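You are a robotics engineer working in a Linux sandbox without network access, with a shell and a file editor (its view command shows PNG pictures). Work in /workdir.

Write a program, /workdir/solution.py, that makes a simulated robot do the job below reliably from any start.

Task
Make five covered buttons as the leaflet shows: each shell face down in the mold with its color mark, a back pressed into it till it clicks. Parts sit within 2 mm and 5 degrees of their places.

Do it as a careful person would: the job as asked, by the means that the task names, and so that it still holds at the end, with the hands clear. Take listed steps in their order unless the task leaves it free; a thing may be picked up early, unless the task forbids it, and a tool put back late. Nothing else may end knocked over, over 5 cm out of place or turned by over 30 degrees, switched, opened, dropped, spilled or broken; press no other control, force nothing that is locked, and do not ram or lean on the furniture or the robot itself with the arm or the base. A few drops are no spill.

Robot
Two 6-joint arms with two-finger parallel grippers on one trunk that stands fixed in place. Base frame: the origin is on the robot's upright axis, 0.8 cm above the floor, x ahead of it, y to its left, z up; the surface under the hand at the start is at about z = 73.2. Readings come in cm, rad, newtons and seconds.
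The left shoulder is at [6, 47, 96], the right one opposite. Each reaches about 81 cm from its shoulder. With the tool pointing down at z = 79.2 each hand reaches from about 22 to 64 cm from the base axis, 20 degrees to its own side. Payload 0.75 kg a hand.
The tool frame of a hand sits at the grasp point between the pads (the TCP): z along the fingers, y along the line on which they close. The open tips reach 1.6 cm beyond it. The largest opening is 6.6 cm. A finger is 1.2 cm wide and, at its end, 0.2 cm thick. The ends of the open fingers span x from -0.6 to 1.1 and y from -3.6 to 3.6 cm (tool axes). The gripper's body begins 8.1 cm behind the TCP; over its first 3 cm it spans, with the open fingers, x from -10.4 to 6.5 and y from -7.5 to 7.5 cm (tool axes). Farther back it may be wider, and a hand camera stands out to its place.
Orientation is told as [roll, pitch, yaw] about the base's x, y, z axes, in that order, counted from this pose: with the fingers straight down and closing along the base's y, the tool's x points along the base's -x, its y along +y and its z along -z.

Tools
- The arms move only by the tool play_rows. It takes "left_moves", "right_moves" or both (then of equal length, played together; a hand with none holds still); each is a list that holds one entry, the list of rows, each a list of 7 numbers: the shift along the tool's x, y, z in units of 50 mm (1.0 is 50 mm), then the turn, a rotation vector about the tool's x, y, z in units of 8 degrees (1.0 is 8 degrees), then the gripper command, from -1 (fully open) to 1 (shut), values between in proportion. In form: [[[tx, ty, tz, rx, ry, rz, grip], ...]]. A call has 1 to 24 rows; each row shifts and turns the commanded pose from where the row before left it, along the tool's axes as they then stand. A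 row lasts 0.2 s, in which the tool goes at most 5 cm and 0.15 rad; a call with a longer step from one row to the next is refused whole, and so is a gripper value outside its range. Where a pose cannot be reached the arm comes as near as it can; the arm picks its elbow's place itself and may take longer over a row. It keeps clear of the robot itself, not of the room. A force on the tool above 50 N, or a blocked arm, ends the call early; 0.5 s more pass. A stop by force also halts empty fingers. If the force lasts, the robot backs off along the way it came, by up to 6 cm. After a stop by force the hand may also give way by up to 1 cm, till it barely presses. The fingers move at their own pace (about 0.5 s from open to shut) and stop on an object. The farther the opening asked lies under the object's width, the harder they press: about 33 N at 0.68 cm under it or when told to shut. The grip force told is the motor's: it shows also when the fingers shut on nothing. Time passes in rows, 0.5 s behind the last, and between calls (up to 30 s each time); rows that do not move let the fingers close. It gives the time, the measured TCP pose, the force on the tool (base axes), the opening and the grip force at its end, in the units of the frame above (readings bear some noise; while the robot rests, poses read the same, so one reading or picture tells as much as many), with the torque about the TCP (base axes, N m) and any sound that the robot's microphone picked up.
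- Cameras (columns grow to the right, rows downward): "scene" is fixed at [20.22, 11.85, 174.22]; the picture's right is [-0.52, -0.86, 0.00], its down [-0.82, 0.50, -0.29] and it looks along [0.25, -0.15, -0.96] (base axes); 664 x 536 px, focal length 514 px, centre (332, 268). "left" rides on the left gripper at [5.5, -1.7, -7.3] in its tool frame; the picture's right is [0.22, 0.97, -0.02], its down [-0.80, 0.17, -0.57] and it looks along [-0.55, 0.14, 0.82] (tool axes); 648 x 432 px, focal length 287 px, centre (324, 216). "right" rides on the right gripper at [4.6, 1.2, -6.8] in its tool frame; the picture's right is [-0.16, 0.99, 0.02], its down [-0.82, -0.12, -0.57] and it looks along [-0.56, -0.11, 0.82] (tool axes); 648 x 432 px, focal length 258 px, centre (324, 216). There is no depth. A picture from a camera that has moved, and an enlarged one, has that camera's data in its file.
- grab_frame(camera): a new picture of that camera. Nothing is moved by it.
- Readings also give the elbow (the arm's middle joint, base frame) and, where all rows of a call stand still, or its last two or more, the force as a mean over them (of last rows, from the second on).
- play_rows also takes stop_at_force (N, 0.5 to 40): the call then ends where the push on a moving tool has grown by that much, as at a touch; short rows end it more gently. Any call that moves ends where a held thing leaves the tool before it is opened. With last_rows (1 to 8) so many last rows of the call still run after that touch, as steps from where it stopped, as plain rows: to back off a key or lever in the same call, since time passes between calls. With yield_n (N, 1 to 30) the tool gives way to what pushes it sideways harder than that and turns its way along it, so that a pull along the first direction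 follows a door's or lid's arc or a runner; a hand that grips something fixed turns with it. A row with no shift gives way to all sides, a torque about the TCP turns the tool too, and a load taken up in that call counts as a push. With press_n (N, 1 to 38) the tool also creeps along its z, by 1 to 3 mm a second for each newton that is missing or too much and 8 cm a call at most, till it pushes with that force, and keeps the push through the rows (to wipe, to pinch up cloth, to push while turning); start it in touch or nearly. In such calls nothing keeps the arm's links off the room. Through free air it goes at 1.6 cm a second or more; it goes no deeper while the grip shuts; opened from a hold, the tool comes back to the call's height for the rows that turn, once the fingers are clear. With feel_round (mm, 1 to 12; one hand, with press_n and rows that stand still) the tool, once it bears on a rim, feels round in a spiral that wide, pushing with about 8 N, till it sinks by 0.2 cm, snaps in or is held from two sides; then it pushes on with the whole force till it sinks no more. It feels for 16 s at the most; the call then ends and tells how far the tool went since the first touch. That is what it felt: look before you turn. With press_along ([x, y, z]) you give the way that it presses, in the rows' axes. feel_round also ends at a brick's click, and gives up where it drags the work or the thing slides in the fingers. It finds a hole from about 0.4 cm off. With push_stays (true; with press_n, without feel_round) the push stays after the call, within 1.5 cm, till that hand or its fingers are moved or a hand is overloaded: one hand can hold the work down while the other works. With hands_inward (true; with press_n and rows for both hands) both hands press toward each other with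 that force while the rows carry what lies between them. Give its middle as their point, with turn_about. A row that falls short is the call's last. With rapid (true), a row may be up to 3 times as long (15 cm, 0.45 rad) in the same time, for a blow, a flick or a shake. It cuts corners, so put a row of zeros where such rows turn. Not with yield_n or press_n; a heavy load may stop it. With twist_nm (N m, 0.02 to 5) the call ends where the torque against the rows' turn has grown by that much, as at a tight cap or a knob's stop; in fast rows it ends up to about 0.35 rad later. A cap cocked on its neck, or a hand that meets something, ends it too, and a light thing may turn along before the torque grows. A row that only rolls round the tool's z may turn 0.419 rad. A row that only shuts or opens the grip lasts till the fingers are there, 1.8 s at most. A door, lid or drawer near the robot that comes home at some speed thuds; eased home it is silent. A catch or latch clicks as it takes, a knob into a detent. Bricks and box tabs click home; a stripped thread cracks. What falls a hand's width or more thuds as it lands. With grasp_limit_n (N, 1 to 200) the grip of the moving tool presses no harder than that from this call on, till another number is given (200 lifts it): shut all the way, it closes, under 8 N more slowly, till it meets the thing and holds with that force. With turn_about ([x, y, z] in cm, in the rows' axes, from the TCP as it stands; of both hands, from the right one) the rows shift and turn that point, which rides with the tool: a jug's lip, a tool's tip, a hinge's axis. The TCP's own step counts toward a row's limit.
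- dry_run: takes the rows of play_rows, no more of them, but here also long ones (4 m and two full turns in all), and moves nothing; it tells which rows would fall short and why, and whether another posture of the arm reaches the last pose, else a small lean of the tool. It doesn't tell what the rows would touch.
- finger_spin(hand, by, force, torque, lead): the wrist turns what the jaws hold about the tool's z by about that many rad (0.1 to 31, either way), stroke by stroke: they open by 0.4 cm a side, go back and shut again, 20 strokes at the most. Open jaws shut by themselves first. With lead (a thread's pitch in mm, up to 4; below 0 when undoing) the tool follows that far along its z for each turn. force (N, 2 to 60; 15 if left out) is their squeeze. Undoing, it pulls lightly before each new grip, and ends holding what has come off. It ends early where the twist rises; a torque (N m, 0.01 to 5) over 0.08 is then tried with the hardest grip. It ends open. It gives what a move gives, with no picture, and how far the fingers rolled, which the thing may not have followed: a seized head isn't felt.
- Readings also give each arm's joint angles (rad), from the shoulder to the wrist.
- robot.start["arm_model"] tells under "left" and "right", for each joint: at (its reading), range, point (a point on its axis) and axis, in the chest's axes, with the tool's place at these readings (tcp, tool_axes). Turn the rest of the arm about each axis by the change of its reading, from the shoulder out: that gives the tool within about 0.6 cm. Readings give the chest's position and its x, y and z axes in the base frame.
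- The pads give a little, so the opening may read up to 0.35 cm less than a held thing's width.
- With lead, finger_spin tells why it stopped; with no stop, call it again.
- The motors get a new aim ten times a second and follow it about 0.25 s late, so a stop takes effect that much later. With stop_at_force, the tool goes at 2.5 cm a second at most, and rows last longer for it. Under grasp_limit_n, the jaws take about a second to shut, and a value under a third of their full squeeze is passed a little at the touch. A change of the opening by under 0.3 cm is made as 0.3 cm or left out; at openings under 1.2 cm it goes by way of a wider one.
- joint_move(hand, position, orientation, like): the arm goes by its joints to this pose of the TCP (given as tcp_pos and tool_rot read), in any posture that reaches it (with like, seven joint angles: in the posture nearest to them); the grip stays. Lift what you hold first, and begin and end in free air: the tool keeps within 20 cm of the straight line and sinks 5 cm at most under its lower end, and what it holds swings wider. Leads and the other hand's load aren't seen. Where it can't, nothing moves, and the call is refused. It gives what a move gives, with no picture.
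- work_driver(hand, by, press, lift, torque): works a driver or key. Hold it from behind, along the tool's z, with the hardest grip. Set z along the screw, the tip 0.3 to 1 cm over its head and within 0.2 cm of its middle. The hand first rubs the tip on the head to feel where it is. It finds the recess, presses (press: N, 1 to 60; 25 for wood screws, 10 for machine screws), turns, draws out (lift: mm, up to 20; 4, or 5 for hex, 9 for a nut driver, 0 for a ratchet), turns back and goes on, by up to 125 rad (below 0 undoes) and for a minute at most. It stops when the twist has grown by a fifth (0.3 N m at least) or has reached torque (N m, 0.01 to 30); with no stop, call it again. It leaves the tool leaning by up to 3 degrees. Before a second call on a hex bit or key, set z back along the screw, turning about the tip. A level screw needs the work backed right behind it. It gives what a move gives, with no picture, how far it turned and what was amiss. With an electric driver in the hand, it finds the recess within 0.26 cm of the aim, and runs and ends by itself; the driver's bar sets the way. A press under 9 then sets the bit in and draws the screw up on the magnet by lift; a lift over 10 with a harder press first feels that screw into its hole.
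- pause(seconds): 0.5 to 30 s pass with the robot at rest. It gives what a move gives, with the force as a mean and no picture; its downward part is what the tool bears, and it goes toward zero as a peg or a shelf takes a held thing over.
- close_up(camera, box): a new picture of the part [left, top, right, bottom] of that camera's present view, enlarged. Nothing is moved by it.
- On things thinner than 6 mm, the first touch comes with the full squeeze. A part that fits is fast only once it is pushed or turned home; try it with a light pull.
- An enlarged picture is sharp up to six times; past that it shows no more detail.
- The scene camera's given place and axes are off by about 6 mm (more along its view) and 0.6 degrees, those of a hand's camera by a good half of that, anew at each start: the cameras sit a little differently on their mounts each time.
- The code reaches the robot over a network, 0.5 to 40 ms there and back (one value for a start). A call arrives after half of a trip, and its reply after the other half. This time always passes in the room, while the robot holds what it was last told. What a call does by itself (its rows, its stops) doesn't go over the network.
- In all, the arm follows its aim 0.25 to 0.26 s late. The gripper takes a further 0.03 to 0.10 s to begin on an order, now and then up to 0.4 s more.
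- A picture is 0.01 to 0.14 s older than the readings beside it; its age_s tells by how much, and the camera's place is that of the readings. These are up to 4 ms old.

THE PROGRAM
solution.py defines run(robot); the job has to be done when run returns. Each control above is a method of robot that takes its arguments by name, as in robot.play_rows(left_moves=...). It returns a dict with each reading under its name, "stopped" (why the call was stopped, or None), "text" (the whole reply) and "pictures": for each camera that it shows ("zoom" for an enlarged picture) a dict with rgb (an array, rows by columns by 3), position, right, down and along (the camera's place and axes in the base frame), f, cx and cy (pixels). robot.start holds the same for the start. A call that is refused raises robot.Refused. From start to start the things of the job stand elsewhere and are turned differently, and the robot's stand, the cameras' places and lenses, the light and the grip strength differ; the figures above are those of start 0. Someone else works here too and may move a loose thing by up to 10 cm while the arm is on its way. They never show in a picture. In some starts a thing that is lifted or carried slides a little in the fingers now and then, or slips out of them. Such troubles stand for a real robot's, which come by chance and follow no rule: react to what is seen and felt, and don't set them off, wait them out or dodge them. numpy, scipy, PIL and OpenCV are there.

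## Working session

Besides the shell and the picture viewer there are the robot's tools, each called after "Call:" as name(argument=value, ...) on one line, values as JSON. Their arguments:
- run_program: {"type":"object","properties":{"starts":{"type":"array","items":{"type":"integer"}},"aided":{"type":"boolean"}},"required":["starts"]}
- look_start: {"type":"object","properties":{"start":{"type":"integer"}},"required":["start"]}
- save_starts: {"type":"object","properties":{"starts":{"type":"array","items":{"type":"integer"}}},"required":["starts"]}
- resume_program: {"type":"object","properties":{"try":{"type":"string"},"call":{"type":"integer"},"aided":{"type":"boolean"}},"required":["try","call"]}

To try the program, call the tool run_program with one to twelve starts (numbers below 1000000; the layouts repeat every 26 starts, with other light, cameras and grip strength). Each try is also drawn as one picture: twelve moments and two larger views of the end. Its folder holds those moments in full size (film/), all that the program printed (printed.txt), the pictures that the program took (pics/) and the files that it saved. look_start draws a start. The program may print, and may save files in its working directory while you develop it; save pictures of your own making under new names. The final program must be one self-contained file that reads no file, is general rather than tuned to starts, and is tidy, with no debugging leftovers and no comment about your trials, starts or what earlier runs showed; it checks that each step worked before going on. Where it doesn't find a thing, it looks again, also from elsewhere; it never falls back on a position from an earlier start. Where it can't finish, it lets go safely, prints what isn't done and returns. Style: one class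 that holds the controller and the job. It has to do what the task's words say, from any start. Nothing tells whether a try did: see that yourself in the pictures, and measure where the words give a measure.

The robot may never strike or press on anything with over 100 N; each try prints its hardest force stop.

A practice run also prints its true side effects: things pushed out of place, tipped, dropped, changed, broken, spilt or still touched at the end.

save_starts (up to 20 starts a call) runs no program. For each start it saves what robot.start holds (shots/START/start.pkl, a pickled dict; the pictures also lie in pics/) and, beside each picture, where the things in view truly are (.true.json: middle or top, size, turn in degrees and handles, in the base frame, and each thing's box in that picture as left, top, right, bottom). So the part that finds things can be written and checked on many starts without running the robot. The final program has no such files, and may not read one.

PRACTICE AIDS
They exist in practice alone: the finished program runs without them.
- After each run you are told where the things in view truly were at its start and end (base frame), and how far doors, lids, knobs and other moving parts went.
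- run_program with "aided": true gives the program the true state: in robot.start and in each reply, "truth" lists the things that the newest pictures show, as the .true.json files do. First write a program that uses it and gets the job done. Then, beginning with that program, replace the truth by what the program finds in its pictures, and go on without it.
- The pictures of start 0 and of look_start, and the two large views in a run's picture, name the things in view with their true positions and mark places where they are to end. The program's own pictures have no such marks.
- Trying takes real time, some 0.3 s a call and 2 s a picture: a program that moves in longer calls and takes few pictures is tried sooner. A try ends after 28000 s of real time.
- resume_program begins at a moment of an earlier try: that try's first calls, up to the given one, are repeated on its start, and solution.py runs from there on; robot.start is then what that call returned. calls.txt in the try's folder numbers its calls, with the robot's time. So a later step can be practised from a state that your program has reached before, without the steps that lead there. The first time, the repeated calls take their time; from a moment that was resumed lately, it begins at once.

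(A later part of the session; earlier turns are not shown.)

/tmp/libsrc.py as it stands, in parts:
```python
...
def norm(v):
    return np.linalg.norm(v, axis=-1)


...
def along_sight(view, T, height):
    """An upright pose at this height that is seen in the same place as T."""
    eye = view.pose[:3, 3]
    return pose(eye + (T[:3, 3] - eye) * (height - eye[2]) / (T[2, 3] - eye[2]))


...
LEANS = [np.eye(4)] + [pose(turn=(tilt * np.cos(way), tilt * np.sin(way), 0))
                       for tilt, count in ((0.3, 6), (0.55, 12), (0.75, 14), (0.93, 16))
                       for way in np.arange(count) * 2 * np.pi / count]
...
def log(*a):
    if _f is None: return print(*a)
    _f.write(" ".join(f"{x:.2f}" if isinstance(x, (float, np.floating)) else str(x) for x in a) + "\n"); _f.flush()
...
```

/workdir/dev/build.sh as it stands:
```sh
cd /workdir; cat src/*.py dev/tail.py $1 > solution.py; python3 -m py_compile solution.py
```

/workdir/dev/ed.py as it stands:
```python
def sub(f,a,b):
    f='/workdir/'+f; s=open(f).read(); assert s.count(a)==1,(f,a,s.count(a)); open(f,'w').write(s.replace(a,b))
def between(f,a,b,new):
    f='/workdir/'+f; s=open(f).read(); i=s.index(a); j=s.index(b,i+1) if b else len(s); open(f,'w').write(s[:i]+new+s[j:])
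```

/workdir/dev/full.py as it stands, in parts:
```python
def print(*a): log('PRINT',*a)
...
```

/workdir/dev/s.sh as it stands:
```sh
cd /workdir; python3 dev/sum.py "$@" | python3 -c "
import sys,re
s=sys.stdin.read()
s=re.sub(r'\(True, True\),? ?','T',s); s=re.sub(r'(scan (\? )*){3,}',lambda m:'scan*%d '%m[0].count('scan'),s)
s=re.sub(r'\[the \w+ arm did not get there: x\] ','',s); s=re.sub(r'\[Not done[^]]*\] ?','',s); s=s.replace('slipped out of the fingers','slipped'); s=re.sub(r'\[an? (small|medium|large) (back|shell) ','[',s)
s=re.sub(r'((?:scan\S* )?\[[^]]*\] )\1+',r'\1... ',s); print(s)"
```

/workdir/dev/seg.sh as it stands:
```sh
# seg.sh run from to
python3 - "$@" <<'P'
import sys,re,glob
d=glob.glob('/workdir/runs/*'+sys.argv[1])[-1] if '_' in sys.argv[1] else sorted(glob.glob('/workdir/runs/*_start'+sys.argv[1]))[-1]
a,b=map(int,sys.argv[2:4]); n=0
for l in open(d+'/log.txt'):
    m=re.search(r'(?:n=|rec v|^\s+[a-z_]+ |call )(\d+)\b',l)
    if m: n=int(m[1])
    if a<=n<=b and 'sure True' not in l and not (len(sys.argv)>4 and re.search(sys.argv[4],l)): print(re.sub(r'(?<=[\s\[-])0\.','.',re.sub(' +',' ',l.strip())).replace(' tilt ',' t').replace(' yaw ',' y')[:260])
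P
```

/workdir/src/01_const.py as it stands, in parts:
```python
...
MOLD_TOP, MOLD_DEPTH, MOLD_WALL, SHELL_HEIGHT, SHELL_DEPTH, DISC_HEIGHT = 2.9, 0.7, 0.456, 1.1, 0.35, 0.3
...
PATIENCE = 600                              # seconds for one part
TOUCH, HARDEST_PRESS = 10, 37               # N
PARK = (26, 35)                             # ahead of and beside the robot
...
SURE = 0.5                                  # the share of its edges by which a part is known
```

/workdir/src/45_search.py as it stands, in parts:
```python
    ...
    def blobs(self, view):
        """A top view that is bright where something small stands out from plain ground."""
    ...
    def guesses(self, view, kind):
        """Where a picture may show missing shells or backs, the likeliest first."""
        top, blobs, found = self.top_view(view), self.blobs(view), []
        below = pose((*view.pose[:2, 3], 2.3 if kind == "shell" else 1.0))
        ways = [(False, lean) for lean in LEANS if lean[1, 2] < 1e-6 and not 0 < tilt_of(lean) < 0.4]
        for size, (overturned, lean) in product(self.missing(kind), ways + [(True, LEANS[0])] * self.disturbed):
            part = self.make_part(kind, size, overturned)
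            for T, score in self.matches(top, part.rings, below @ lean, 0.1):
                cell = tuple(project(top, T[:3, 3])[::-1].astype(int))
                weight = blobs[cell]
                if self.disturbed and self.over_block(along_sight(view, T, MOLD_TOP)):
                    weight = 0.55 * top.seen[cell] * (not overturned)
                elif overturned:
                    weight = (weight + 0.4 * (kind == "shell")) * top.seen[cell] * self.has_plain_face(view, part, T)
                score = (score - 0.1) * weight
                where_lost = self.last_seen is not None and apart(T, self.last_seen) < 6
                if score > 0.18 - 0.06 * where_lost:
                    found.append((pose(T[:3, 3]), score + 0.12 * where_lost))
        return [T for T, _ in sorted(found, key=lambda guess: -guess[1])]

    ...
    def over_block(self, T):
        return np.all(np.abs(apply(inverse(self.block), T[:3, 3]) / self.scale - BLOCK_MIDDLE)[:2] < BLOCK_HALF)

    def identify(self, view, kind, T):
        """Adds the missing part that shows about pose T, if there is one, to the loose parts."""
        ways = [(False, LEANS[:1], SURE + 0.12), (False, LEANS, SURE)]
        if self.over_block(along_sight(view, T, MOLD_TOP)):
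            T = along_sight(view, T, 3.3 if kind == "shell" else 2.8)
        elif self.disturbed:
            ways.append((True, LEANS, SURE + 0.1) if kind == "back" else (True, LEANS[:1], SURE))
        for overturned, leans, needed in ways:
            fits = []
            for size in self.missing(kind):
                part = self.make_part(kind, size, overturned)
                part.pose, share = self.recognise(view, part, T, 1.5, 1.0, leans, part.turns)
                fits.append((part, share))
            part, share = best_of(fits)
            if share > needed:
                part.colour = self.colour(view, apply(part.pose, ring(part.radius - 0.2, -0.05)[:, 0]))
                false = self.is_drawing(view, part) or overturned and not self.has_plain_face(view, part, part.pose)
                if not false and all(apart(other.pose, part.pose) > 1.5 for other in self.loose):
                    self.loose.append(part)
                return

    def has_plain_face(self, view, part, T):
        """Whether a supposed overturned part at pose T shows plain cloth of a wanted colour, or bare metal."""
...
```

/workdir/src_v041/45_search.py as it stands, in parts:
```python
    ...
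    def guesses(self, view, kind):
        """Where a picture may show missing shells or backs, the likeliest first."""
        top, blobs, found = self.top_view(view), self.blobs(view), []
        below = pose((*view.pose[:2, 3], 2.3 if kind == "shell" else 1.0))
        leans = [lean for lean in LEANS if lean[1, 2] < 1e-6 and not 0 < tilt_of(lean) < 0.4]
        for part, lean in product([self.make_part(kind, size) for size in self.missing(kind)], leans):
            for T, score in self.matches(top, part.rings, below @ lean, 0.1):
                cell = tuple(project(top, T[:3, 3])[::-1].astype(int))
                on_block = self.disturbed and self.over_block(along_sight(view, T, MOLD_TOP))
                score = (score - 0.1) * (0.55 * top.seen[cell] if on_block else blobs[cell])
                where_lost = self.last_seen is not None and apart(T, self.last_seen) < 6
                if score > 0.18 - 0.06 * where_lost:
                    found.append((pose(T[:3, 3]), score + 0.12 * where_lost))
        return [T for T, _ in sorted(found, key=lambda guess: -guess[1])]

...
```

Call:
resume_program(try="041_start224", call=62, aided=true)

```text
start 224: the program ran to its end; ended at 674 s after 579 calls; force stops 0; side effects: none; picture: runs/045_start224/film.png
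truly, at the start (base frame, cm): mold block middle [52.8, -0.6, 76.4], turned -93.0 degrees; button shell middle [60.2, 27.3, 77.1], turned -93.0 degrees; button shell middle [51.4, 19.9, 77.1], turned -93.0 degrees; button shell middle [67.9, 22.2, 77.1], turned -93.0 degrees; button shell middle [51.8, 27.7, 77.1], turned -93.0 degrees; button shell middle [59.8, 19.5, 77.1], turned -93.0 degrees; small button back middle [43.1, -23.9, 75.5], turned 172.0 degrees; medium button back middle [53.6, -37.8, 76.1], turned -79.0 degrees; large button back middle [65.2, -25.0, 76.5], turned -108.0 degrees; medium button back middle [49.2, -21.2, 76.5], turned -83.0 degrees; small button back middle [62.6, -35.8, 76.5], turned -57.0 degrees; backs board middle [56.8, -27.4, 75.3], turned -93.0 degrees; shell board middle [59.7, 25.5, 75.7], turned -93.0 degrees
truly, at the end (base frame, cm): mold block middle [52.8, -0.6, 76.4], turned -93.0 degrees; button shell middle [54.3, 11.2, 77.7], turned 141.0 degrees; button shell middle [53.9, 5.8, 77.7], turned -112.0 degrees; button shell middle [53.6, -0.7, 77.7], turned -123.0 degrees; button shell middle [53.2, -7.2, 77.7], turned -146.0 degrees; button shell middle [52.9, -12.4, 77.7], turned -169.0 degrees; small button back middle [54.3, 11.2, 78.6], turned -93.0 degrees; medium button back middle [53.2, -7.2, 78.6], turned 86.0 degrees; large button back middle [53.6, -0.7, 78.6], turned -91.0 degrees; medium button back middle [53.9, 5.8, 78.6], turned -94.0 degrees; small button back middle [52.9, -12.4, 78.6], turned 84.0 degrees; backs board middle [56.8, -27.4, 75.3], turned -93.0 degrees; shell board middle [59.7, 25.5, 75.7], turned -93.0 degrees; folded yellow t-shirt middle [59.8, 54.6, 78.0], turned -92.0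 degrees
```

```bash
cd /workdir && sh dev/s.sh runs/045_* | cut -c1-1500; sh dev/build.sh "dev/full.py dev/dead.py"
```

```text
== runs/045_start224 
 34 11.2s scan scan l30p55 ? scan l2p10 | 107 -11.2s l6p15> r2p10 | 164 11.2b scan r7p5> l2p15 
 252 -11.2b r2p10 HT0.28/1 S[-0.06, -0.07, 0.15] -92.9 t0.0 | 298 6.2s l2p20 | 328 -6.2s l6p5> r2p20 
 387 6.2b r8p5> l3p25 STRAIGHTENn=454 | 467 -6.2b r2p20 | 506 0.0s l3p35 | 538 0.0b r5p40 
 578 0.0b [All five buttons are made.] 
 END [TTTTT]
```

Call:
run_program(starts=[16,15,12], aided=true)

```text
start 16: the program ran to its end; ended at 620 s after 608 calls; force stops 1, the hardest at 50 N; side effects: none; picture: runs/046_start16/film.png
truly, at the start (base frame, cm): mold block middle [52.8, -0.6, 76.4], turned -93.0 degrees; button shell middle [60.2, 27.2, 77.1], turned -93.0 degrees; button shell middle [51.4, 19.9, 77.1], turned -93.0 degrees; button shell middle [67.9, 22.1, 77.1], turned -93.0 degrees; button shell middle [51.8, 27.7, 77.1], turned -93.0 degrees; button shell middle [59.8, 19.5, 77.1], turned -93.0 degrees; small button back middle [43.1, -24.0, 75.5], turned 172.0 degrees; medium button back middle [53.6, -37.7, 76.1], turned -79.0 degrees; large button back middle [65.2, -25.1, 76.5], turned -108.0 degrees; medium button back middle [49.2, -21.2, 76.5], turned -83.0 degrees; small button back middle [62.6, -35.9, 76.5], turned -57.0 degrees; folded yellow t-shirt middle [59.8, 54.6, 78.0], turned -92.0 degrees; folded yellow t-shirt middle [60.9, 54.9, 75.8], turned -95.0 degrees; backs board middle [56.8, -27.4, 75.3], turned -93.0 degrees
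truly, at the end (base frame, cm): mold block middle [52.8, -0.6, 76.4], turned -93.0 degrees; button shell middle [54.2, 11.0, 77.7], turned -114.0 degrees; button shell middle [54.0, 5.9, 77.7], turned -109.0 degrees; button shell middle [53.6, -0.8, 77.7], turned -137.0 degrees; button shell middle [53.2, -7.2, 77.7], turned -155.0 degrees; button shell middle [52.9, -12.4, 77.7], turned -148.0 degrees; small button back middle [54.2, 11.0, 78.6], turned -93.0 degrees; medium button back middle [53.2, -7.2, 78.6], turned 87.0 degrees; large button back middle [53.6, -0.8, 78.6], turned -91.0 degrees; medium button back middle [54.0, 5.9, 78.6], turned -92.0 degrees; small button back middle [52.9, -12.4, 78.6], turned 87.0 degrees; backs board middle [56.8, -27.4, 75.3], turned -93.0 degrees; shell board middle [59.7, 25.5, 75.7], turned -93.0 degrees; folded yellow t-shirt middle [59.8, 54.6, 78.0], turned -92.0 degrees; folded yellow t-shirt middle [60.9, 54.9, 75.8], turned -95.0 degrees

start 15: the program ran to its end; ended at 637 s after 606 calls; force stops 0; side effects: none; picture: runs/046_start15/film.png
truly, at the start (base frame, cm): mold block middle [55.4, 4.1, 74.9], turned -86.0 degrees; button shell middle [59.1, 32.8, 75.7], turned -86.0 degrees; button shell middle [50.9, 24.1, 75.7], turned -86.0 degrees; button shell middle [68.0, 28.7, 75.7], turned -86.0 degrees; button shell middle [50.5, 32.9, 75.7], turned -91.0 degrees; button shell middle [59.7, 24.8, 75.7], turned -86.0 degrees; small button back middle [48.5, -14.4, 74.1], turned 166.0 degrees; medium button back middle [54.3, -29.4, 75.1], turned 178.0 degrees; large button back middle [66.0, -30.2, 75.1], turned 56.0 degrees; medium button back middle [55.8, -16.0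, 75.1], turned -76.0 degrees; small button back middle [53.4, -25.6, 75.1], turned 134.0 degrees; shell board middle [58.8, 31.0, 74.4], turned -86.0 degrees
truly, at the end (base frame, cm): mold block middle [55.4, 4.1, 74.9], turned -85.0 degrees; button shell middle [55.4, 14.6, 76.1], turned -101.0 degrees; button shell middle [55.7, 10.0, 76.1], turned -71.0 degrees; button shell middle [56.1, 4.2, 76.1], turned -123.0 degrees; button shell middle [56.6, -1.6, 76.1], turned 134.0 degrees; button shell middle [56.9, -6.2, 76.1], turned -122.0 degrees; small button back middle [55.4, 14.6, 76.9], turned 95.0 degrees; medium button back middle [56.6, -1.6, 76.9], turned 95.0 degrees; large button back middle [56.1, 4.2, 76.9], turned 96.0 degrees; medium button back middle [55.7, 10.0, 76.9], turned -85.0 degrees; small button back middle [56.9, -6.2, 76.9], turned 93.0 degrees; shell board middle [58.8, 31.0, 74.4], turned -86.0 degrees; folded yellow t-shirt middle [55.1, 59.8, 76.6], turned -84.0 degrees; folded yellow t-shirt middle [56.0, 60.3, 74.5], turned -87.0 degrees; backs board middle [63.9, -21.2, 74.0], turned -86.0 degrees

start 12: the program ran to its end; ended at 590 s after 583 calls; force stops 0; side effects: none; picture: runs/046_start12/film.png
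truly, at the start (base frame, cm): mold block middle [49.1, 4.9, 75.1], turned -93.0 degrees; button shell middle [56.6, 32.8, 75.9], turned -93.0 degrees; button shell middle [47.9, 25.2, 75.9], turned -93.0 degrees; button shell middle [64.1, 27.5, 75.9], turned -93.0 degrees; button shell middle [48.4, 33.3, 75.9], turned -93.0 degrees; button shell middle [56.1, 24.7, 75.9], turned -93.0 degrees; small button back middle [46.9, -33.1, 75.4], turned -2.0 degrees; medium button back middle [42.2, -23.2, 75.4], turned 30.0 degrees; large button back middle [62.1, -24.0, 75.4], turned -115.0 degrees; medium button back middle [40.9, -27.7, 75.4], turned 87.0 degrees; small button back middle [53.7, -31.5, 75.4], turned 49.0 degrees; backs board middle [53.3, -25.4, 74.3], turned -100.0 degrees; shell board middle [56.1, 31.0, 74.6], turned -93.0 degrees
truly, at the end (base frame, cm): mold block middle [49.1, 4.9, 75.1], turned -93.0 degrees; button shell middle [50.4, 15.2, 76.4], turned -114.0 degrees; button shell middle [50.2, 10.6, 76.4], turned -107.0 degrees; button shell middle [49.8, 4.9, 76.4], turned -110.0 degrees; button shell middle [49.5, -1.0, 76.4], turned 158.0 degrees; button shell middle [49.2, -5.6, 76.4], turned -155.0 degrees; small button back middle [49.2, -5.6, 77.1], turned 86.0 degrees; medium button back middle [50.2, 10.6, 77.1], turned 87.0 degrees; large button back middle [49.8, 4.9, 77.1], turned -93.0 degrees; medium button back middle [49.5, -1.0, 77.1], turned 86.0 degrees; small button back middle [50.4, 15.2, 77.1], turned 86.0 degrees; backs board middle [53.3, -25.4, 74.3], turned -100.0 degrees; shell board middle [56.1, 31.0, 74.6], turned -93.0 degrees; folded yellow t-shirt middle [56.2, 60.1, 76.9], turned -92.0 degrees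; folded yellow t-shirt middle [57.2, 60.4, 74.8], turned -95.0 degrees
```

```bash
cd /workdir && sh dev/s.sh runs/046_* | cut -c1-1500
```

```text
== runs/046_start12 | 32 11.2s scan l1p5 | 68 -11.2s l3p30 | 101 11.2b scan r6p5> l1p5 | 174 -11.2b r1p10 | 216 6.2s l1p5 
 248 -6.2s l2p25 [DEAD 262 5] [dropped] scan l4p30 | 307 6.2b r6p5> l1p5 
 374 -6.2b r3p25 [DEAD 385 37] [dropped] scan r7p30k14 
 438 0.0s l2p15 [DEAD 452 2] [dropped] scan l3p20 
 493 0.0b r5p35 [DEAD 505 455] [dropped] scan r225p40k32 [the fingers missed a large back] r231p40k14 l26p45k32 
 582 0.0b [All five buttons are made.] 
 END [TTTTT]
== runs/046_start15 | 32 11.2s scan l1p10 | 69 -11.2s l7p10> r3p25 
 124 11.2b scan r6p5> [is not where it was] scan l5p35 
 183 -11.2b r34p-0> r29p25E STRAIGHTENn=225 | 237 6.2s l2p20 
 268 -6.2s l5p35 [DEAD 279 478] [dropped] scan l231p40 
 323 6.2b r8p15> l2p20 S[-0.08, 0.13, 0.13] 90.8 t0.0 
 391 -6.2b r31p40E [DEAD 403 34] [dropped] scan r35p50E 
 457 0.0s l2p30 [DEAD 469 215] [dropped] scan l10p-30 
 510 0.0b r11p25> l5p35 [DEAD 551 461] [dropped] scan l11p-30k14 
 604 0.0b [All five buttons are made.] 
 END [TTTTT]
== runs/046_start16 | 32 11.2s scan l2p10 | 75 -11.2s l6p15> r2p10 | 133 11.2b scan r7p5> l2p15 | 199 -11.2b r2p10 | 234 6.2s l2p20 
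 266 -6.2s l6p5> r2p20 [DEAD 305 3] [dropped] scan r3p30 | 351 6.2b r8p5> l3p25 
 414 -6.2b r2p20 [DEAD 426 6] [dropped] scan r4p-30 !474 stopped in row 2 (right hand): the force on the tool passed its limi 
 499 0.0s l3p30 [DEAD 513 452] [dropped] scan l235p35 
 551 0.0b r5p35 [DEAD 563 455] [dropped] scan r10p35k14 
 607 0.0b [All five buttons are made.] 
 END [TTTTT]
```

```bash
cd /workdir && sh dev/seg.sh 046_start16 440 498 | grep -v "rec v\|fit_block\|colour" | cut -c1-200 | head -60; echo; sh dev/seg.sh 046_start12 510 550 | grep -v "fit_block\|colour" | cut -c1-170 | tail -32
```

```text
stays 445 True part .74 [ .01 -. .01]
settle 446 1 [.1 . .14] Fz 3.00
settle 448 2 [ .02 .05 -.02] Fz 3.60
grip 449 .42 25.90
press_back n=449 t=460 cpu=52 right mold-6.2
held 454 True [.82 .82 .81] [-.01 .01 -.07] [-. . .] [53.13 -1.52 6.96] y89.9 t.6 true [52.96 -1.58] d3.4 y90 t0
stays 456 True block .62 [ . . -.01]
settle 460 4 [-.02 -.03 -.12] Fz -5.10
settle 463 3 [.04 .01 .13] Fz 3.40
press 464 [ .05 -. .31] [-8.0, -4.8, 7.4]
press 465 [ .08 -.03 .27] [1.6, 1.5, 11.5]
press 466 [ .11 -.02 .24] [-3.8, -1.6, 14.0]
press 467 [ .11 -.02 .22] [10.0, 7.1, 16.3]
press 468 [ .11 -.02 .22] [9.3, 5.6, 20.6]
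press 469 [ .11 -.01 .21] [-4.6, -2.0, 23.9]
press 470 [ .11 -.02 .19] [3.2, 2.5, 27.0]
press 471 [ .11 -.03 .18] [1.0, .9, 31.7]
press 472 [ .12 -.03 .18] [6.5, 4.8, 33.7]
press 473 [ .11 -.03 .17] [12.1, 9.1, 36.9]
!! call 474 stopped in row 2 (right hand): the force on the tool passed its limit at 50 N (the readings are from after the stop); the commanded pose is now the measured one []
held 479 True [.84 .84 .83] [-.03 .05 -.07] [. 1. .] [53.26 -1.56 6.73] y90.1 t.6 true [53.06 -1.57] d3.4 y90 t2
stays 481 True block .62 [ . -. -.01]
settle 487 6 [.04 .04 .09] Fz 2.80
settle 489 2 [-.06 -.06 -.03] Fz 3.00
press 490 [-.06 -.06 .12] [-.4, -.1, 5.6]
!! call 491 None ['heard: snap']
press 491 [-.03 -.04 .01] [5.6, 2.8, 7.6]
press 492 [-.04 -.04 -.01] [1.1, .6, 12.6]
grip 495 1.71 .10

settle 514 6 [.06 .02 .15] Fz 1.80
grip 515 6.60 .00
PRINT Trying again: dropped
scan n=518 t=516 cpu=49 left back
rec v520 large back 1 ([60.55 3.75 .33] y43.3 t.1 .75) true [61.18 2.82] d3.9 y-138 t0
take n=520 t=516 cpu=51 large back mold0.0
route 520 large back mold0.0 -> plan(right 224.8 w0.5 pitch40 skew32 z0.51 rest=False)
rec v525 large back 1 ([60.57 3.73 .3 ] y43.5 t.1 .79) true [61.18 2.82] d3.9 y-138 t0
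stays 527 True part .52 [-.01 -.04 .02]
settle 529 2 [.03 .09 .1 ] Fz 1.80
settle 532 3 [-.01 .04 .11] Fz 5.60
grip 533 .00 19.30
grip 535 1.69 .10
PRINT Trying again: the fingers missed a large back
take n=536 t=538 cpu=54 large back mold0.0
route 536 large back mold0.0 -> plan(right 231.1 w0.5 pitch40 skew14 z0.76 rest=False)
rec v541 large back 1 ([61.62 5. .39] y72.3 t.9 .67) true [62.42 4.27] d3.9 y-108 t0
route 541 large back mold0.0 -> plan(left 25.9 w0.5 pitch45 skew32 z0.78 rest=False)
rec v547 large back 1 ([61.78 5.21 .31] y72.8 t.1 .75) true [62.42 4.27] d3.9 y-108 t0
stays 549 True part .48 [-.03 .01 .02]
settle 550 1 [ .01 -.11 .15] Fz 5.10
```

```bash
cd /workdir && python3 - <<'E'
import glob,re,numpy as np
np.set_printoptions(precision=2,suppress=True,linewidth=200)
P=[]
for d in sorted(glob.glob('runs/03[0-9]*')+glob.glob('runs/04*')):
    try: L=open(d+'/log.txt').read().split('\n')
    except: continue
    cur=[];snap=None;last=-9
    for l in L+['held']:
        if 'snap' in l and snap is None: snap=len(cur)
        m=re.match(r'\s+press (\d+) \[([^]]*)\] \[([^]]*)\]',l)
        if m: cur.append([*map(float,m[2].split()),*map(float,m[3].split(','))])
        elif re.match(r'\s*(held|grip)',l):
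            if cur: P.append((d[5:],np.array(cur),snap))
            cur=[];snap=None
ok=[(d,c,s) for d,c,s in P if s is not None]; bad=[(d,c) for d,c,s in P if s is None]
print(len(ok),len(bad))
pre=np.array([c[:s,5].max() if s else 0 for d,c,s in ok]); print('force before snap pct',np.percentile(pre,[50,75,90,95,99,100]))
for F in (15,20,25,30):
    a=np.array([[np.hypot(*r[:2]),r[2]] for d,c,s in ok for r in c[:s][c[:s,5]>F][:1]]); print(F,len(a),'z',np.percentile(a[:,1],[0,50,90,100]),'lat',np.percentile(a[:,0],[50,90,100]), 'z>.17:',a[a[:,1]>.17].tolist().__len__())
for d,c in bad:
    if c[:,5].max()>20: r=c[c[:,5]>20][0]; print(d,'at20',r[:3],'max',c[:,5].max(),'norm',np.linalg.norm(c[:,3:],axis=1).max().round(1))
print('max norm',np.percentile([np.linalg.norm(c[:,3:],axis=1).max() for d,c,s in P],[50,90,99,100]))
E
```

```text
185 84
force before snap pct [15.3  23.   25.92 27.06 28.56 30.9 ]
15 93 z [-0.25  0.09  0.15  0.29] lat [0.08 0.14 0.24] z>.17: 8
20 69 z [-0.28  0.04  0.12  0.2 ] lat [0.09 0.18 0.27] z>.17: 1
25 30 z [-0.32 -0.02  0.07  0.16] lat [0.12 0.22 0.25] z>.17: 0
30 1 z [-0.31 -0.31 -0.31 -0.31] lat [0.22 0.22 0.22] z>.17: 0
030_start18 at20 [ 0.04 -0.1   0.03] max 38.0 norm 38.8
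031_start27 at20 [ 0.27 -0.72 -0.58] max 40.5 norm 42.2
039_start21 at20 [-0.04 -0.14  0.13] max 38.0 norm 41.8
039_start21 at20 [ 0.03 -0.11 -0.01] max 42.1 norm 45.4
039_start21 at20 [ 0.06 -0.02  0.21] max 39.6 norm 40.4
040_start33 at20 [-0.04  0.09  0.05] max 22.1 norm 27.3
040_start33 at20 [ 0.01 -0.04  0.08] max 20.7 norm 25.6
040_start33 at20 [-0.1   0.05  0.09] max 22.4 norm 25.8
040_start7 at20 [0.08 0.01 0.12] max 37.9 norm 40.6
040_start99 at20 [-0.11 -0.1   0.08] max 20.8 norm 24.0
046_start16 at20 [ 0.11 -0.02  0.22] max 36.9 norm 39.9
max norm [19.35 34.01 41.91 45.42]
```

```bash
cd /workdir && python3 - <<'E'
import sys; sys.path.insert(0,'dev')
from ed import *
f='src/45_search.py'
between(f,'''                weight = blobs[cell]
''','''                score = (score - 0.1) * weight''','''                on_block = self.disturbed and self.over_block(along_sight(view, T, MOLD_TOP))
                weight = 0.55 * top.seen[cell] if on_block else blobs[cell]
                if overturned:
                    weight = (weight + 0.4 * (kind == "shell")) * top.seen[cell] * self.has_plain_face(view, part, T)
''')
between(f,'''        if self.over_block(along_sight(view, T, MOLD_TOP)):
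            T = along_sight''','''        for overturned, leans, needed in ways:''','''        if self.disturbed and kind == "shell":
            ways.append((True, LEANS[:1], SURE))
        if self.over_block(along_sight(view, T, MOLD_TOP)):
            T = along_sight(view, T, 3.3 if kind == "shell" else 2.8)
        elif self.disturbed and kind == "back":     # on the block, an empty mold would pass for an overturned back
            ways.append((True, LEANS, SURE + 0.1))
''')
sub('src/01_const.py','HARDEST_PRESS = 10, 37','HARDEST_PRESS = 10, 35')
E
sed -i 's/^DROP, SHIFT = .*/DROP, SHIFT = 0.3, 0.0/' dev/inject.py; sh dev/build.sh "dev/full.py dev/inject.py"; rm -rf runs/044_start224/pics runs/043_start224/pics
```

```text
(no output)
```

Call:
run_program(starts=[0,3,9,14,20,23], aided=true)

```text
start 0: the program ran to its end; ended at 489 s after 472 calls; force stops 0; side effects: none; picture: runs/047_start0/film.png
truly, at the start (base frame, cm): mold block middle [45.6, 4.1, 74.6], turned -76.0 degrees; button shell middle [44.6, 33.1, 75.3], turned -76.0 degrees; button shell middle [38.3, 22.8, 75.3], turned -76.0 degrees; button shell middle [53.7, 30.1, 75.3], turned -76.0 degrees; button shell middle [36.3, 31.1, 75.3], turned -76.0 degrees; button shell middle [46.6, 24.8, 75.3], turned -76.0 degrees; small button back middle [65.1, -27.9, 74.8], turned -143.0 degrees; medium button back middle [62.0, -24.3, 74.8], turned -79.0 degrees; large button back middle [44.4, -16.2, 74.8], turned 115.0 degrees; medium button back middle [45.7, -28.7, 74.4], turned -116.0 degrees; small button back middle [54.5, -30.2, 74.8], turned -58.0 degrees; shell board middle [44.6, 31.1, 74.0], turned -76.0 degrees; backs board middle [57.3, -20.3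, 73.7], turned -76.0 degrees
truly, at the end (base frame, cm): mold block middle [45.6, 4.1, 74.6], turned -76.0 degrees; button shell middle [43.7, 15.1, 75.9], turned -95.0 degrees; button shell middle [45.0, 10.3, 75.9], turned -89.0 degrees; button shell middle [46.4, 4.3, 75.9], turned -99.0 degrees; button shell middle [47.9, -1.7, 75.9], turned 0.0 degrees; button shell middle [49.1, -6.5, 75.9], turned 3.0 degrees; small button back middle [49.1, -6.5, 76.8], turned -77.0 degrees; medium button back middle [45.0, 10.3, 76.8], turned -77.0 degrees; large button back middle [46.4, 4.3, 76.8], turned -77.0 degrees; medium button back middle [47.9, -1.7, 76.8], turned 104.0 degrees; small button back middle [43.7, 15.1, 76.8], turned 104.0 degrees; shell board middle [44.6, 31.1, 74.0], turned -76.0 degrees; folded yellow t-shirt middle [36.3, 59.0, 76.3], turned -75.0 degrees; folded yellow t-shirt middle [37.1, 59.6, 74.2], turned -78.0 degrees; backs board middle [57.3, -20.3, 73.7], turned -76.0 degrees

start 3: the program ran to its end; ended at 510 s after 484 calls; force stops 0; side effects: none; picture: runs/047_start3/film.png
truly, at the start (base frame, cm): mold block middle [44.3, 3.9, 74.6], turned -82.0 degrees; button shell middle [46.4, 32.6, 75.3], turned -82.0 degrees; button shell middle [39.7, 24.2, 75.3], turned -82.0 degrees; button shell middle [54.3, 29.1, 75.3], turned -82.0 degrees; button shell middle [38.7, 31.6, 75.3], turned -82.0 degrees; button shell middle [47.4, 25.2, 75.3], turned -82.0 degrees; small button back middle [66.2, -17.0, 74.7], turned -67.0 degrees; medium button back middle [49.9, -30.1, 74.7], turned 116.0 degrees; large button back middle [62.2, -25.6, 74.7], turned -38.0 degrees; medium button back middle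 [41.9, -31.8, 74.5], turned 123.0 degrees; small button back middle [55.9, -28.7, 74.7], turned 131.0 degrees; backs board middle [53.9, -21.8, 73.6], turned -89.0 degrees; shell board middle [46.3, 30.9, 73.9], turned -82.0 degrees
truly, at the end (base frame, cm): mold block middle [44.3, 3.9, 74.6], turned -82.0 degrees; button shell middle [43.6, 15.2, 75.9], turned -100.0 degrees; button shell middle [44.3, 10.1, 75.9], turned -79.0 degrees; button shell middle [45.1, 3.9, 75.9], turned -116.0 degrees; button shell middle [45.9, -2.2, 75.9], turned -171.0 degrees; button shell middle [46.5, -7.2, 75.9], turned 153.0 degrees; small button back middle [43.6, 15.2, 76.7], turned -82.0 degrees; medium button back middle [44.3, 10.1, 76.7], turned -82.0 degrees; large button back middle [45.1, 3.9, 76.7], turned 98.0 degrees; medium button back middle [45.9, -2.2, 76.7], turned -82.0 degrees; small button back middle [46.5, -7.2, 76.7], turned -83.0 degrees; shell board middle [46.3, 30.9, 73.9], turned -82.0 degrees; folded yellow t-shirt middle [41.0, 59.5, 76.2], turned -81.0 degrees; folded yellow t-shirt middle [41.9, 60.0, 74.1], turned -84.0 degrees; backs board middle [53.9, -21.8, 73.6], turned -89.0 degrees

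start 9: the program ran to its end; ended at 535 s after 517 calls; force stops 0; side effects: none; picture: runs/047_start9/film.png
truly, at the start (base frame, cm): mold block middle [49.8, -8.4, 75.5], turned -96.0 degrees; button shell middle [58.1, 19.2, 76.1], turned -130.0 degrees; button shell middle [49.1, 12.6, 76.1], turned -96.0 degrees; button shell middle [66.9, 13.5, 76.1], turned -96.0 degrees; button shell middle [49.9, 20.0, 76.1], turned -96.0 degrees; button shell middle [58.0, 11.5, 76.1], turned -96.0 degrees; small button back middle [56.6, -43.1, 75.6], turned 44.0 degrees; medium button back middle [42.4, -43.2, 75.6], turned -79.0 degrees; large button back middle [47.3, -43.5, 75.6], turned -79.0 degrees; medium button back middle [45.3, -30.4, 75.6], turned -85.0 degrees; small button back middle [40.0, -28.6, 74.7], turned -163.0 degrees; shell board middle [58.2, 17.3, 74.9], turned -96.0 degrees; backs board middle [52.1, -37.1, 74.6], turned -95.0 degrees
truly, at the end (base frame, cm): mold block middle [49.8, -8.4, 75.5], turned -96.0 degrees; button shell middle [51.8, 2.0, 76.7], turned -149.0 degrees; button shell middle [51.1, -2.7, 76.7], turned -142.0 degrees; button shell middle [50.6, -8.5, 76.7], turned -119.0 degrees; button shell middle [49.9, -14.2, 76.7], turned -152.0 degrees; button shell middle [49.3, -18.9, 76.7], turned -173.0 degrees; small button back middle [49.3, -18.9, 77.5], turned 83.0 degrees; medium button back middle [49.9, -14.2, 77.5], turned 83.0 degrees; large button back middle [50.6, -8.5, 77.5], turned 83.0 degrees; medium button back middle [51.1, -2.7, 77.5], turned -97.0 degrees; small button back middle [51.8, 2.0, 77.5], turned 84.0 degrees; backs board middle [52.1, -37.1, 74.6], turned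 -95.0 degrees; folded yellow t-shirt middle [60.0, 46.4, 77.2], turned -95.0 degrees; shell board middle [58.2, 17.3, 74.9], turned -96.0 degrees; folded yellow t-shirt middle [61.0, 46.7, 75.1], turned -98.0 degrees

start 14: the program ran to its end; ended at 517 s after 512 calls; force stops 0; side effects: none; picture: runs/047_start14/film.png
truly, at the start (base frame, cm): mold block middle [43.7, -3.7, 75.8], turned -83.0 degrees; button shell middle [47.8, 25.2, 76.5], turned -83.0 degrees; button shell middle [40.1, 16.7, 76.5], turned -83.0 degrees; button shell middle [56.6, 21.7, 76.5], turned -83.0 degrees; button shell middle [39.3, 24.2, 76.5], turned -83.0 degrees; button shell middle [48.7, 17.7, 76.5], turned -83.0 degrees; small button back middle [59.0, -37.4, 76.0], turned 131.0 degrees; medium button back middle [45.4, -35.1, 76.0], turned 116.0 degrees; large button back middle [61.5, -25.4, 76.0], turned -98.0 degrees; medium button back middle [42.6, -26.4, 76.0], turned 130.0 degrees; small button back middle [57.3, -33.2, 76.0], turned -105.0 degrees; shell board middle [47.6, 23.5, 75.2], turned -83.0 degrees; backs board middle [53.8, -29.2, 74.9], turned -83.0 degrees
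truly, at the end (base frame, cm): mold block middle [43.8, -3.7, 75.8], turned -83.0 degrees; button shell middle [43.1, 6.8, 77.0], turned -87.0 degrees; button shell middle [43.7, 2.2, 77.0], turned -97.0 degrees; button shell middle [44.5, -3.5, 77.0], turned -91.0 degrees; button shell middle [45.3, -9.3, 77.0], turned 8.0 degrees; button shell middle [45.8, -14.1, 77.0], turned -155.0 degrees; small button back middle [45.8, -14.1, 77.8], turned -83.0 degrees; medium button back middle [45.3, -9.3, 77.8], turned -83.0 degrees; large button back middle [44.5, -3.5, 77.8], turned -83.0 degrees; medium button back middle [43.7, 2.2, 77.8], turned -83.0 degrees; small button back middle [43.1, 6.8, 77.8], turned -83.0 degrees; folded yellow t-shirt middle [42.8, 52.1, 77.6], turned -82.0 degrees; shell board middle [47.6, 23.5, 75.2], turned -83.0 degrees; folded yellow t-shirt middle [43.7, 52.7, 75.4], turned -85.0 degrees; backs board middle [53.8, -29.2, 74.9], turned -83.0 degrees

start 20: the program ran to its end; ended at 549 s after 532 calls; force stops 0; side effects: none; picture: runs/047_start20/film.png
truly, at the start (base frame, cm): mold block middle [46.6, 0.4, 75.9], turned -95.0 degrees; button shell middle [55.2, 28.0, 76.6], turned -95.0 degrees; button shell middle [46.1, 20.9, 76.6], turned -95.0 degrees; button shell middle [62.6, 22.6, 76.6], turned -95.0 degrees; button shell middle [46.9, 28.8, 76.6], turned -95.0 degrees; button shell middle [54.4, 20.1, 76.6], turned -95.0 degrees; small button back middle [41.8, -27.5, 76.0], turned -95.0 degrees; medium button back middle [47.3, -33.7, 76.0], turned 113.0 degrees; large button back middle [53.4, -35.4, 76.0], turned 43.0 degrees; medium button back middle [37.5, -31.6, 76.0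], turned 11.0 degrees; small button back middle [40.3, -20.8, 76.0], turned -37.0 degrees; backs board middle [49.6, -26.5, 74.8], turned -95.0 degrees; shell board middle [54.6, 26.3, 75.2], turned -95.0 degrees
truly, at the end (base frame, cm): mold block middle [46.5, 0.4, 75.9], turned -96.0 degrees; button shell middle [48.6, 12.1, 77.3], turned -115.0 degrees; button shell middle [48.1, 6.9, 77.3], turned -96.0 degrees; button shell middle [47.4, 0.4, 77.3], turned -118.0 degrees; button shell middle [46.7, -6.2, 77.3], turned 161.0 degrees; button shell middle [46.2, -11.5, 77.3], turned -57.0 degrees; small button back middle [46.2, -11.5, 78.2], turned -96.0 degrees; medium button back middle [46.7, -6.2, 78.2], turned -96.0 degrees; large button back middle [47.4, 0.4, 78.2], turned 83.0 degrees; medium button back middle [48.1, 6.9, 78.2], turned -96.0 degrees; small button back middle [48.6, 12.1, 78.2], turned 84.0 degrees; backs board middle [49.6, -26.5, 74.8], turned -95.0 degrees; shell board middle [54.6, 26.3, 75.2], turned -95.0 degrees; folded yellow t-shirt middle [55.8, 55.3, 77.5], turned -94.0 degrees; folded yellow t-shirt middle [56.9, 55.7, 75.3], turned -97.0 degrees

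start 23: the program ran to its end; ended at 527 s after 492 calls; force stops 0; side effects: none; picture: runs/047_start23/film.png
truly, at the start (base frame, cm): mold block middle [46.4, 3.1, 74.6], turned -90.0 degrees; button shell middle [52.2, 31.5, 75.4], turned -90.0 degrees; button shell middle [43.9, 23.0, 75.4], turned -90.0 degrees; button shell middle [60.2, 26.5, 75.4], turned -90.0 degrees; button shell middle [43.9, 31.5, 75.4], turned -90.0 degrees; button shell middle [52.3, 23.1, 75.4], turned -90.0 degrees; small button back middle [45.8, -29.9, 74.7], turned -57.0 degrees; medium button back middle [52.4, -17.6, 74.7], turned -65.0 degrees; large button back middle [60.9, -31.9, 74.7], turned 1.0 degrees; medium button back middle [42.2, -18.4, 74.7], turned -152.0 degrees; small button back middle [40.7, -33.4, 74.3], turned -146.0 degrees; backs board middle [52.0, -23.4, 73.5], turned -90.0 degrees; shell board middle [51.9, 29.6, 73.9], turned -90.0 degrees
truly, at the end (base frame, cm): mold block middle [46.4, 3.1, 74.6], turned -90.0 degrees; button shell middle [47.2, 15.1, 76.0], turned -104.0 degrees; button shell middle [47.3, 9.7, 76.0], turned -104.0 degrees; button shell middle [47.3, 3.0, 76.0], turned -115.0 degrees; button shell middle [47.3, -3.5, 76.0], turned -9.0 degrees; button shell middle [47.4, -9.0, 76.0], turned -37.0 degrees; small button back middle [47.2, 15.1, 76.9], turned 90.0 degrees; medium button back middle [47.3, 9.7, 76.9], turned -90.0 degrees; large button back middle [47.3, 3.0, 76.9], turned 91.0 degrees; medium button back middle [47.3, -3.5, 76.9], turned -89.0 degrees; small button back middle [47.4, -9.0, 76.9], turned 90.0 degrees; shell board middle [51.9, 29.6, 73.9], turned -90.0 degrees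; backs board middle [52.0, -23.4, 73.5], turned -90.0 degrees; folded yellow t-shirt middle [50.3, 58.6, 76.2], turned -89.0 degrees; folded yellow t-shirt middle [51.3, 59.0, 74.1], turned -91.0 degrees
```

```bash
cd /workdir && sh dev/s.sh runs/047_* | cut -c1-700
```

```text
== runs/047_start0 | 32 11.2s scan l1p5 | 72 -11.2s l4p35 | 100 11.2b scan r6p5> l1p5 
 173 -11.2b r2p20 [is not where it was] scan r3p30 | 227 6.2s l1p5 | 260 -6.2s l3p25 | 288 6.2b r9p15> l1p5 | 361 -6.2b r3p-20 | 400 0.0s l2p15 | 433 0.0b r5p35 HT0.42/1 
 471 0.0b [All five buttons are made.] 
 END [TTTTT]
== runs/047_start14 | 32 11.2s scan l1p5 | 68 -11.2s l5p5> r1p5 | 128 11.2b scan r4p35 | 196 -11.2b r1p-0 | 237 6.2s l1p10 | 267 -6.2s l4p35 | 302 6.2b r2p20 | 339 -6.2b r1p-0 HT0.27/1 | 381 0.0s l2p20 
 408 0.0b r2p20 [DROP 423 z7.5] [slipped] scan r13p-60 scan r1p10 [DROP 469 z6.7] [slipped] scan r1p10 
 511 0.0b [All five buttons are made.] 
 END [TTTTT]
== runs/047_start20 | 32 11.2s scan scan l2p5 
 74 -11.2s l7p40 [DROP 88 z6.4] [slipped] scan r4p5 [the fingers missed a small shell] r4p5 
 136 11.2b scan r6p-0> l1p5 [DROP 187 z7.3] [slipped] scan l1p5 
 224 -11.2b r1p-0 ? S[0.05, -0.06, 0.19] 89.7 t0.0 | 263 6.2s l2p10 
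 297 -6.2s l3p30 [DROP 310 z7.2] [slipped] scan l3p30 | 348 6.2b r6p-35 
 379 -6.2b r1p5 [DROP 391 z7.6] [slipped] scan r1p5 [DROP 407 z7.1] [slipped] scan r1p5 | 449 0.0s l2p20 
 480 0.0b r2p20 [DROP 510 z3.7] STRAIGHTENn=515 
 531 0.0b [All five buttons are made.] 
 END [TTTTT]
== runs/047_start23 | 32 11.2s scan l2p5 
 72 -11.2s l5p35 [DROP 85 z6.3] [slipped] scan r4p15 | 118 11.2b scan scan r6p-0> l1p5 | 197 -11.2b r2p10 | 231 6.2s l2p5 | 264 -6.2s l3p30 
 296 6.2b r6p5> l1p5 [DROP 340 z7.1] [slipped] scan l1p5 | 382 -6.2b r2p15 | 421 0.0s l2p15 | 452 0.0b r3p25 
 491 0.0b [All five buttons are made.] 
 END [TTTTT]
== runs/047_start3 | 32 11.2s scan l1p5 | 70 -11.2s l4p35 
 99 11.2b scan r24p30k32> HF0.0/0 l1p5 
 170 -11.2b r1p10 [DROP 186 z7.1] [slipped] scan r1p10 | 218 6.2s l1p5 | 248 -6.2s l2p20 
 283 6.2b r6p-0> [DROP 299 z6.6] [slipped] scan l2p20 | 338 -6.2b r2p20 | 373 0.0s l2p10 
 402 0.0b r4p30 [DROP 420 z7.2] [slipped] scan l20p50k29> l1p15 
 483 0.0b [All five buttons are made.] 
 END [TTTTT]
== runs/047_start9 | 32 11.2s scan l2p25 ? 
 71 -11.2s l6p20> r1p5 [DROP 118 z6.8] [slipped] scan r1p5 | 154 11.2b scan r8p-35k14 | 201 -11.2b r1p5 | 239 6.2s l3p30 | 271 -6.2s l5p5> r1p5 | 332 6.2b r3p25 | 366 -6.2b r1p-0 | 409 0.0s l6p35 
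 442 0.0b r2p15 [is not where it was] scan r2p15 
 516 0.0b [All five buttons are made.] 
 END [TTTTT]
```

```bash
cd /workdir && cat src/*.py > solution.py && python3 -m py_compile solution.py && wc -l solution.py && awk 'length>120' solution.py | wc -l; python3 -m pyflakes solution.py 2>&1 | head -5; grep -n -i "truth\|open(\|pickle\|trial\|layout" solution.py; cp solution.py solution_v048.py; rm -rf src_v048; cp -r src src_v048; diff solution_v041.py solution.py | grep '^>' | cut -c1-130
```

```text
1591 solution.py
0
python3.13: No module named pyflakes
> DOME_FOOT = 0.62                            # the height of an overturned shell's shoulder
> TOUCH, HARDEST_PRESS = 10, 35               # N
> BALKED = 10                                 # a posture in which a step has failed,
> CRAMPED = 200                               # and, as a last resort, the gripper's body close by something
> def dome_rings(radius):
>     """The outline of an overturned shell: the far half of its shoulder and the near half of its foot."""
>     return np.vstack([ring(radius, 0, -1, 96), ring(radius, -DOME_FOOT, 1, 96)]) + np.outer((0, 0, 0.11), UP)
> 
> 
>         return best_of(fits)
>             rings = body = detail = dome_rings(r) if kind == "shell" else underside_rings(r)
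>         """The colour at these points, as a vector whose direction is the hue and whose length is the saturation."""
>         return shade - shade.mean()
>         return kind == "back" or mold is max(alike, key=lambda other: unit(other.mark) @ part.colour)
>         ways = [(False, lean) for lean in LEANS if lean[1, 2] < 1e-6 and not 0 < tilt_of(lean) < 0.4]
>         for size, (overturned, lean) in product(self.missing(kind), ways + [(True, LEANS[0])] * self.disturbed):
>             part = self.make_part(kind, size, overturned)
>                 weight = 0.55 * top.seen[cell] if on_block else blobs[cell]
>                 if overturned:
>                     weight = (weight + 0.4 * (kind == "shell")) * top.seen[cell] * self.has_plain_face(view, part, T)
>                 score = (score - 0.1) * weight
>         if self.disturbed and kind == "shell":
>             ways.append((True, LEANS[:1], SURE))
>         elif self.disturbed and kind == "back":     # on the block, an empty mold would pass for an overturned back
>             ways.append((True, LEANS, SURE + 0.1))
>                 false = self.is_drawing(view, part) or overturned and not self.has_plain_face(view, part, part.pose)
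>                 if not false and all(apart(other.pose, part.pose) > 1.5 for other in self.loose):
>     def has_plain_face(self, view, part, T):
>         """Whether a supposed overturned part at pose T shows plain cloth of a wanted colour, or bare metal."""
>         face = apply(T, np.vstack([ring(share * part.radius, 0)[:, 0] for share in (0.2, 0.4, 0.7)]))
>         mottle, colour = self.shades(view, face).std(axis=0).max(), self.colour(view, face)
>             return mottle < 0.06 and norm(colour) < 0.16
>         return mottle < 0.25 and any(unit(m) @ colour > max(0.85 * norm(colour), 0.45 * norm(m)) for m in wanted)
>         least, clear = (clear - margin / 5).min(axis=1), (clear - margin).min(axis=1)
>         return np.where(least > 0, (np.maximum(0.4 - clear, 0) / 0.25) ** 2 + CRAMPED * (clear < 0), np.inf)
>         while self.crowding(arm, raised(above, -1.2)[None], np.array([OPEN]), part)[0] > CRAMPED:
```

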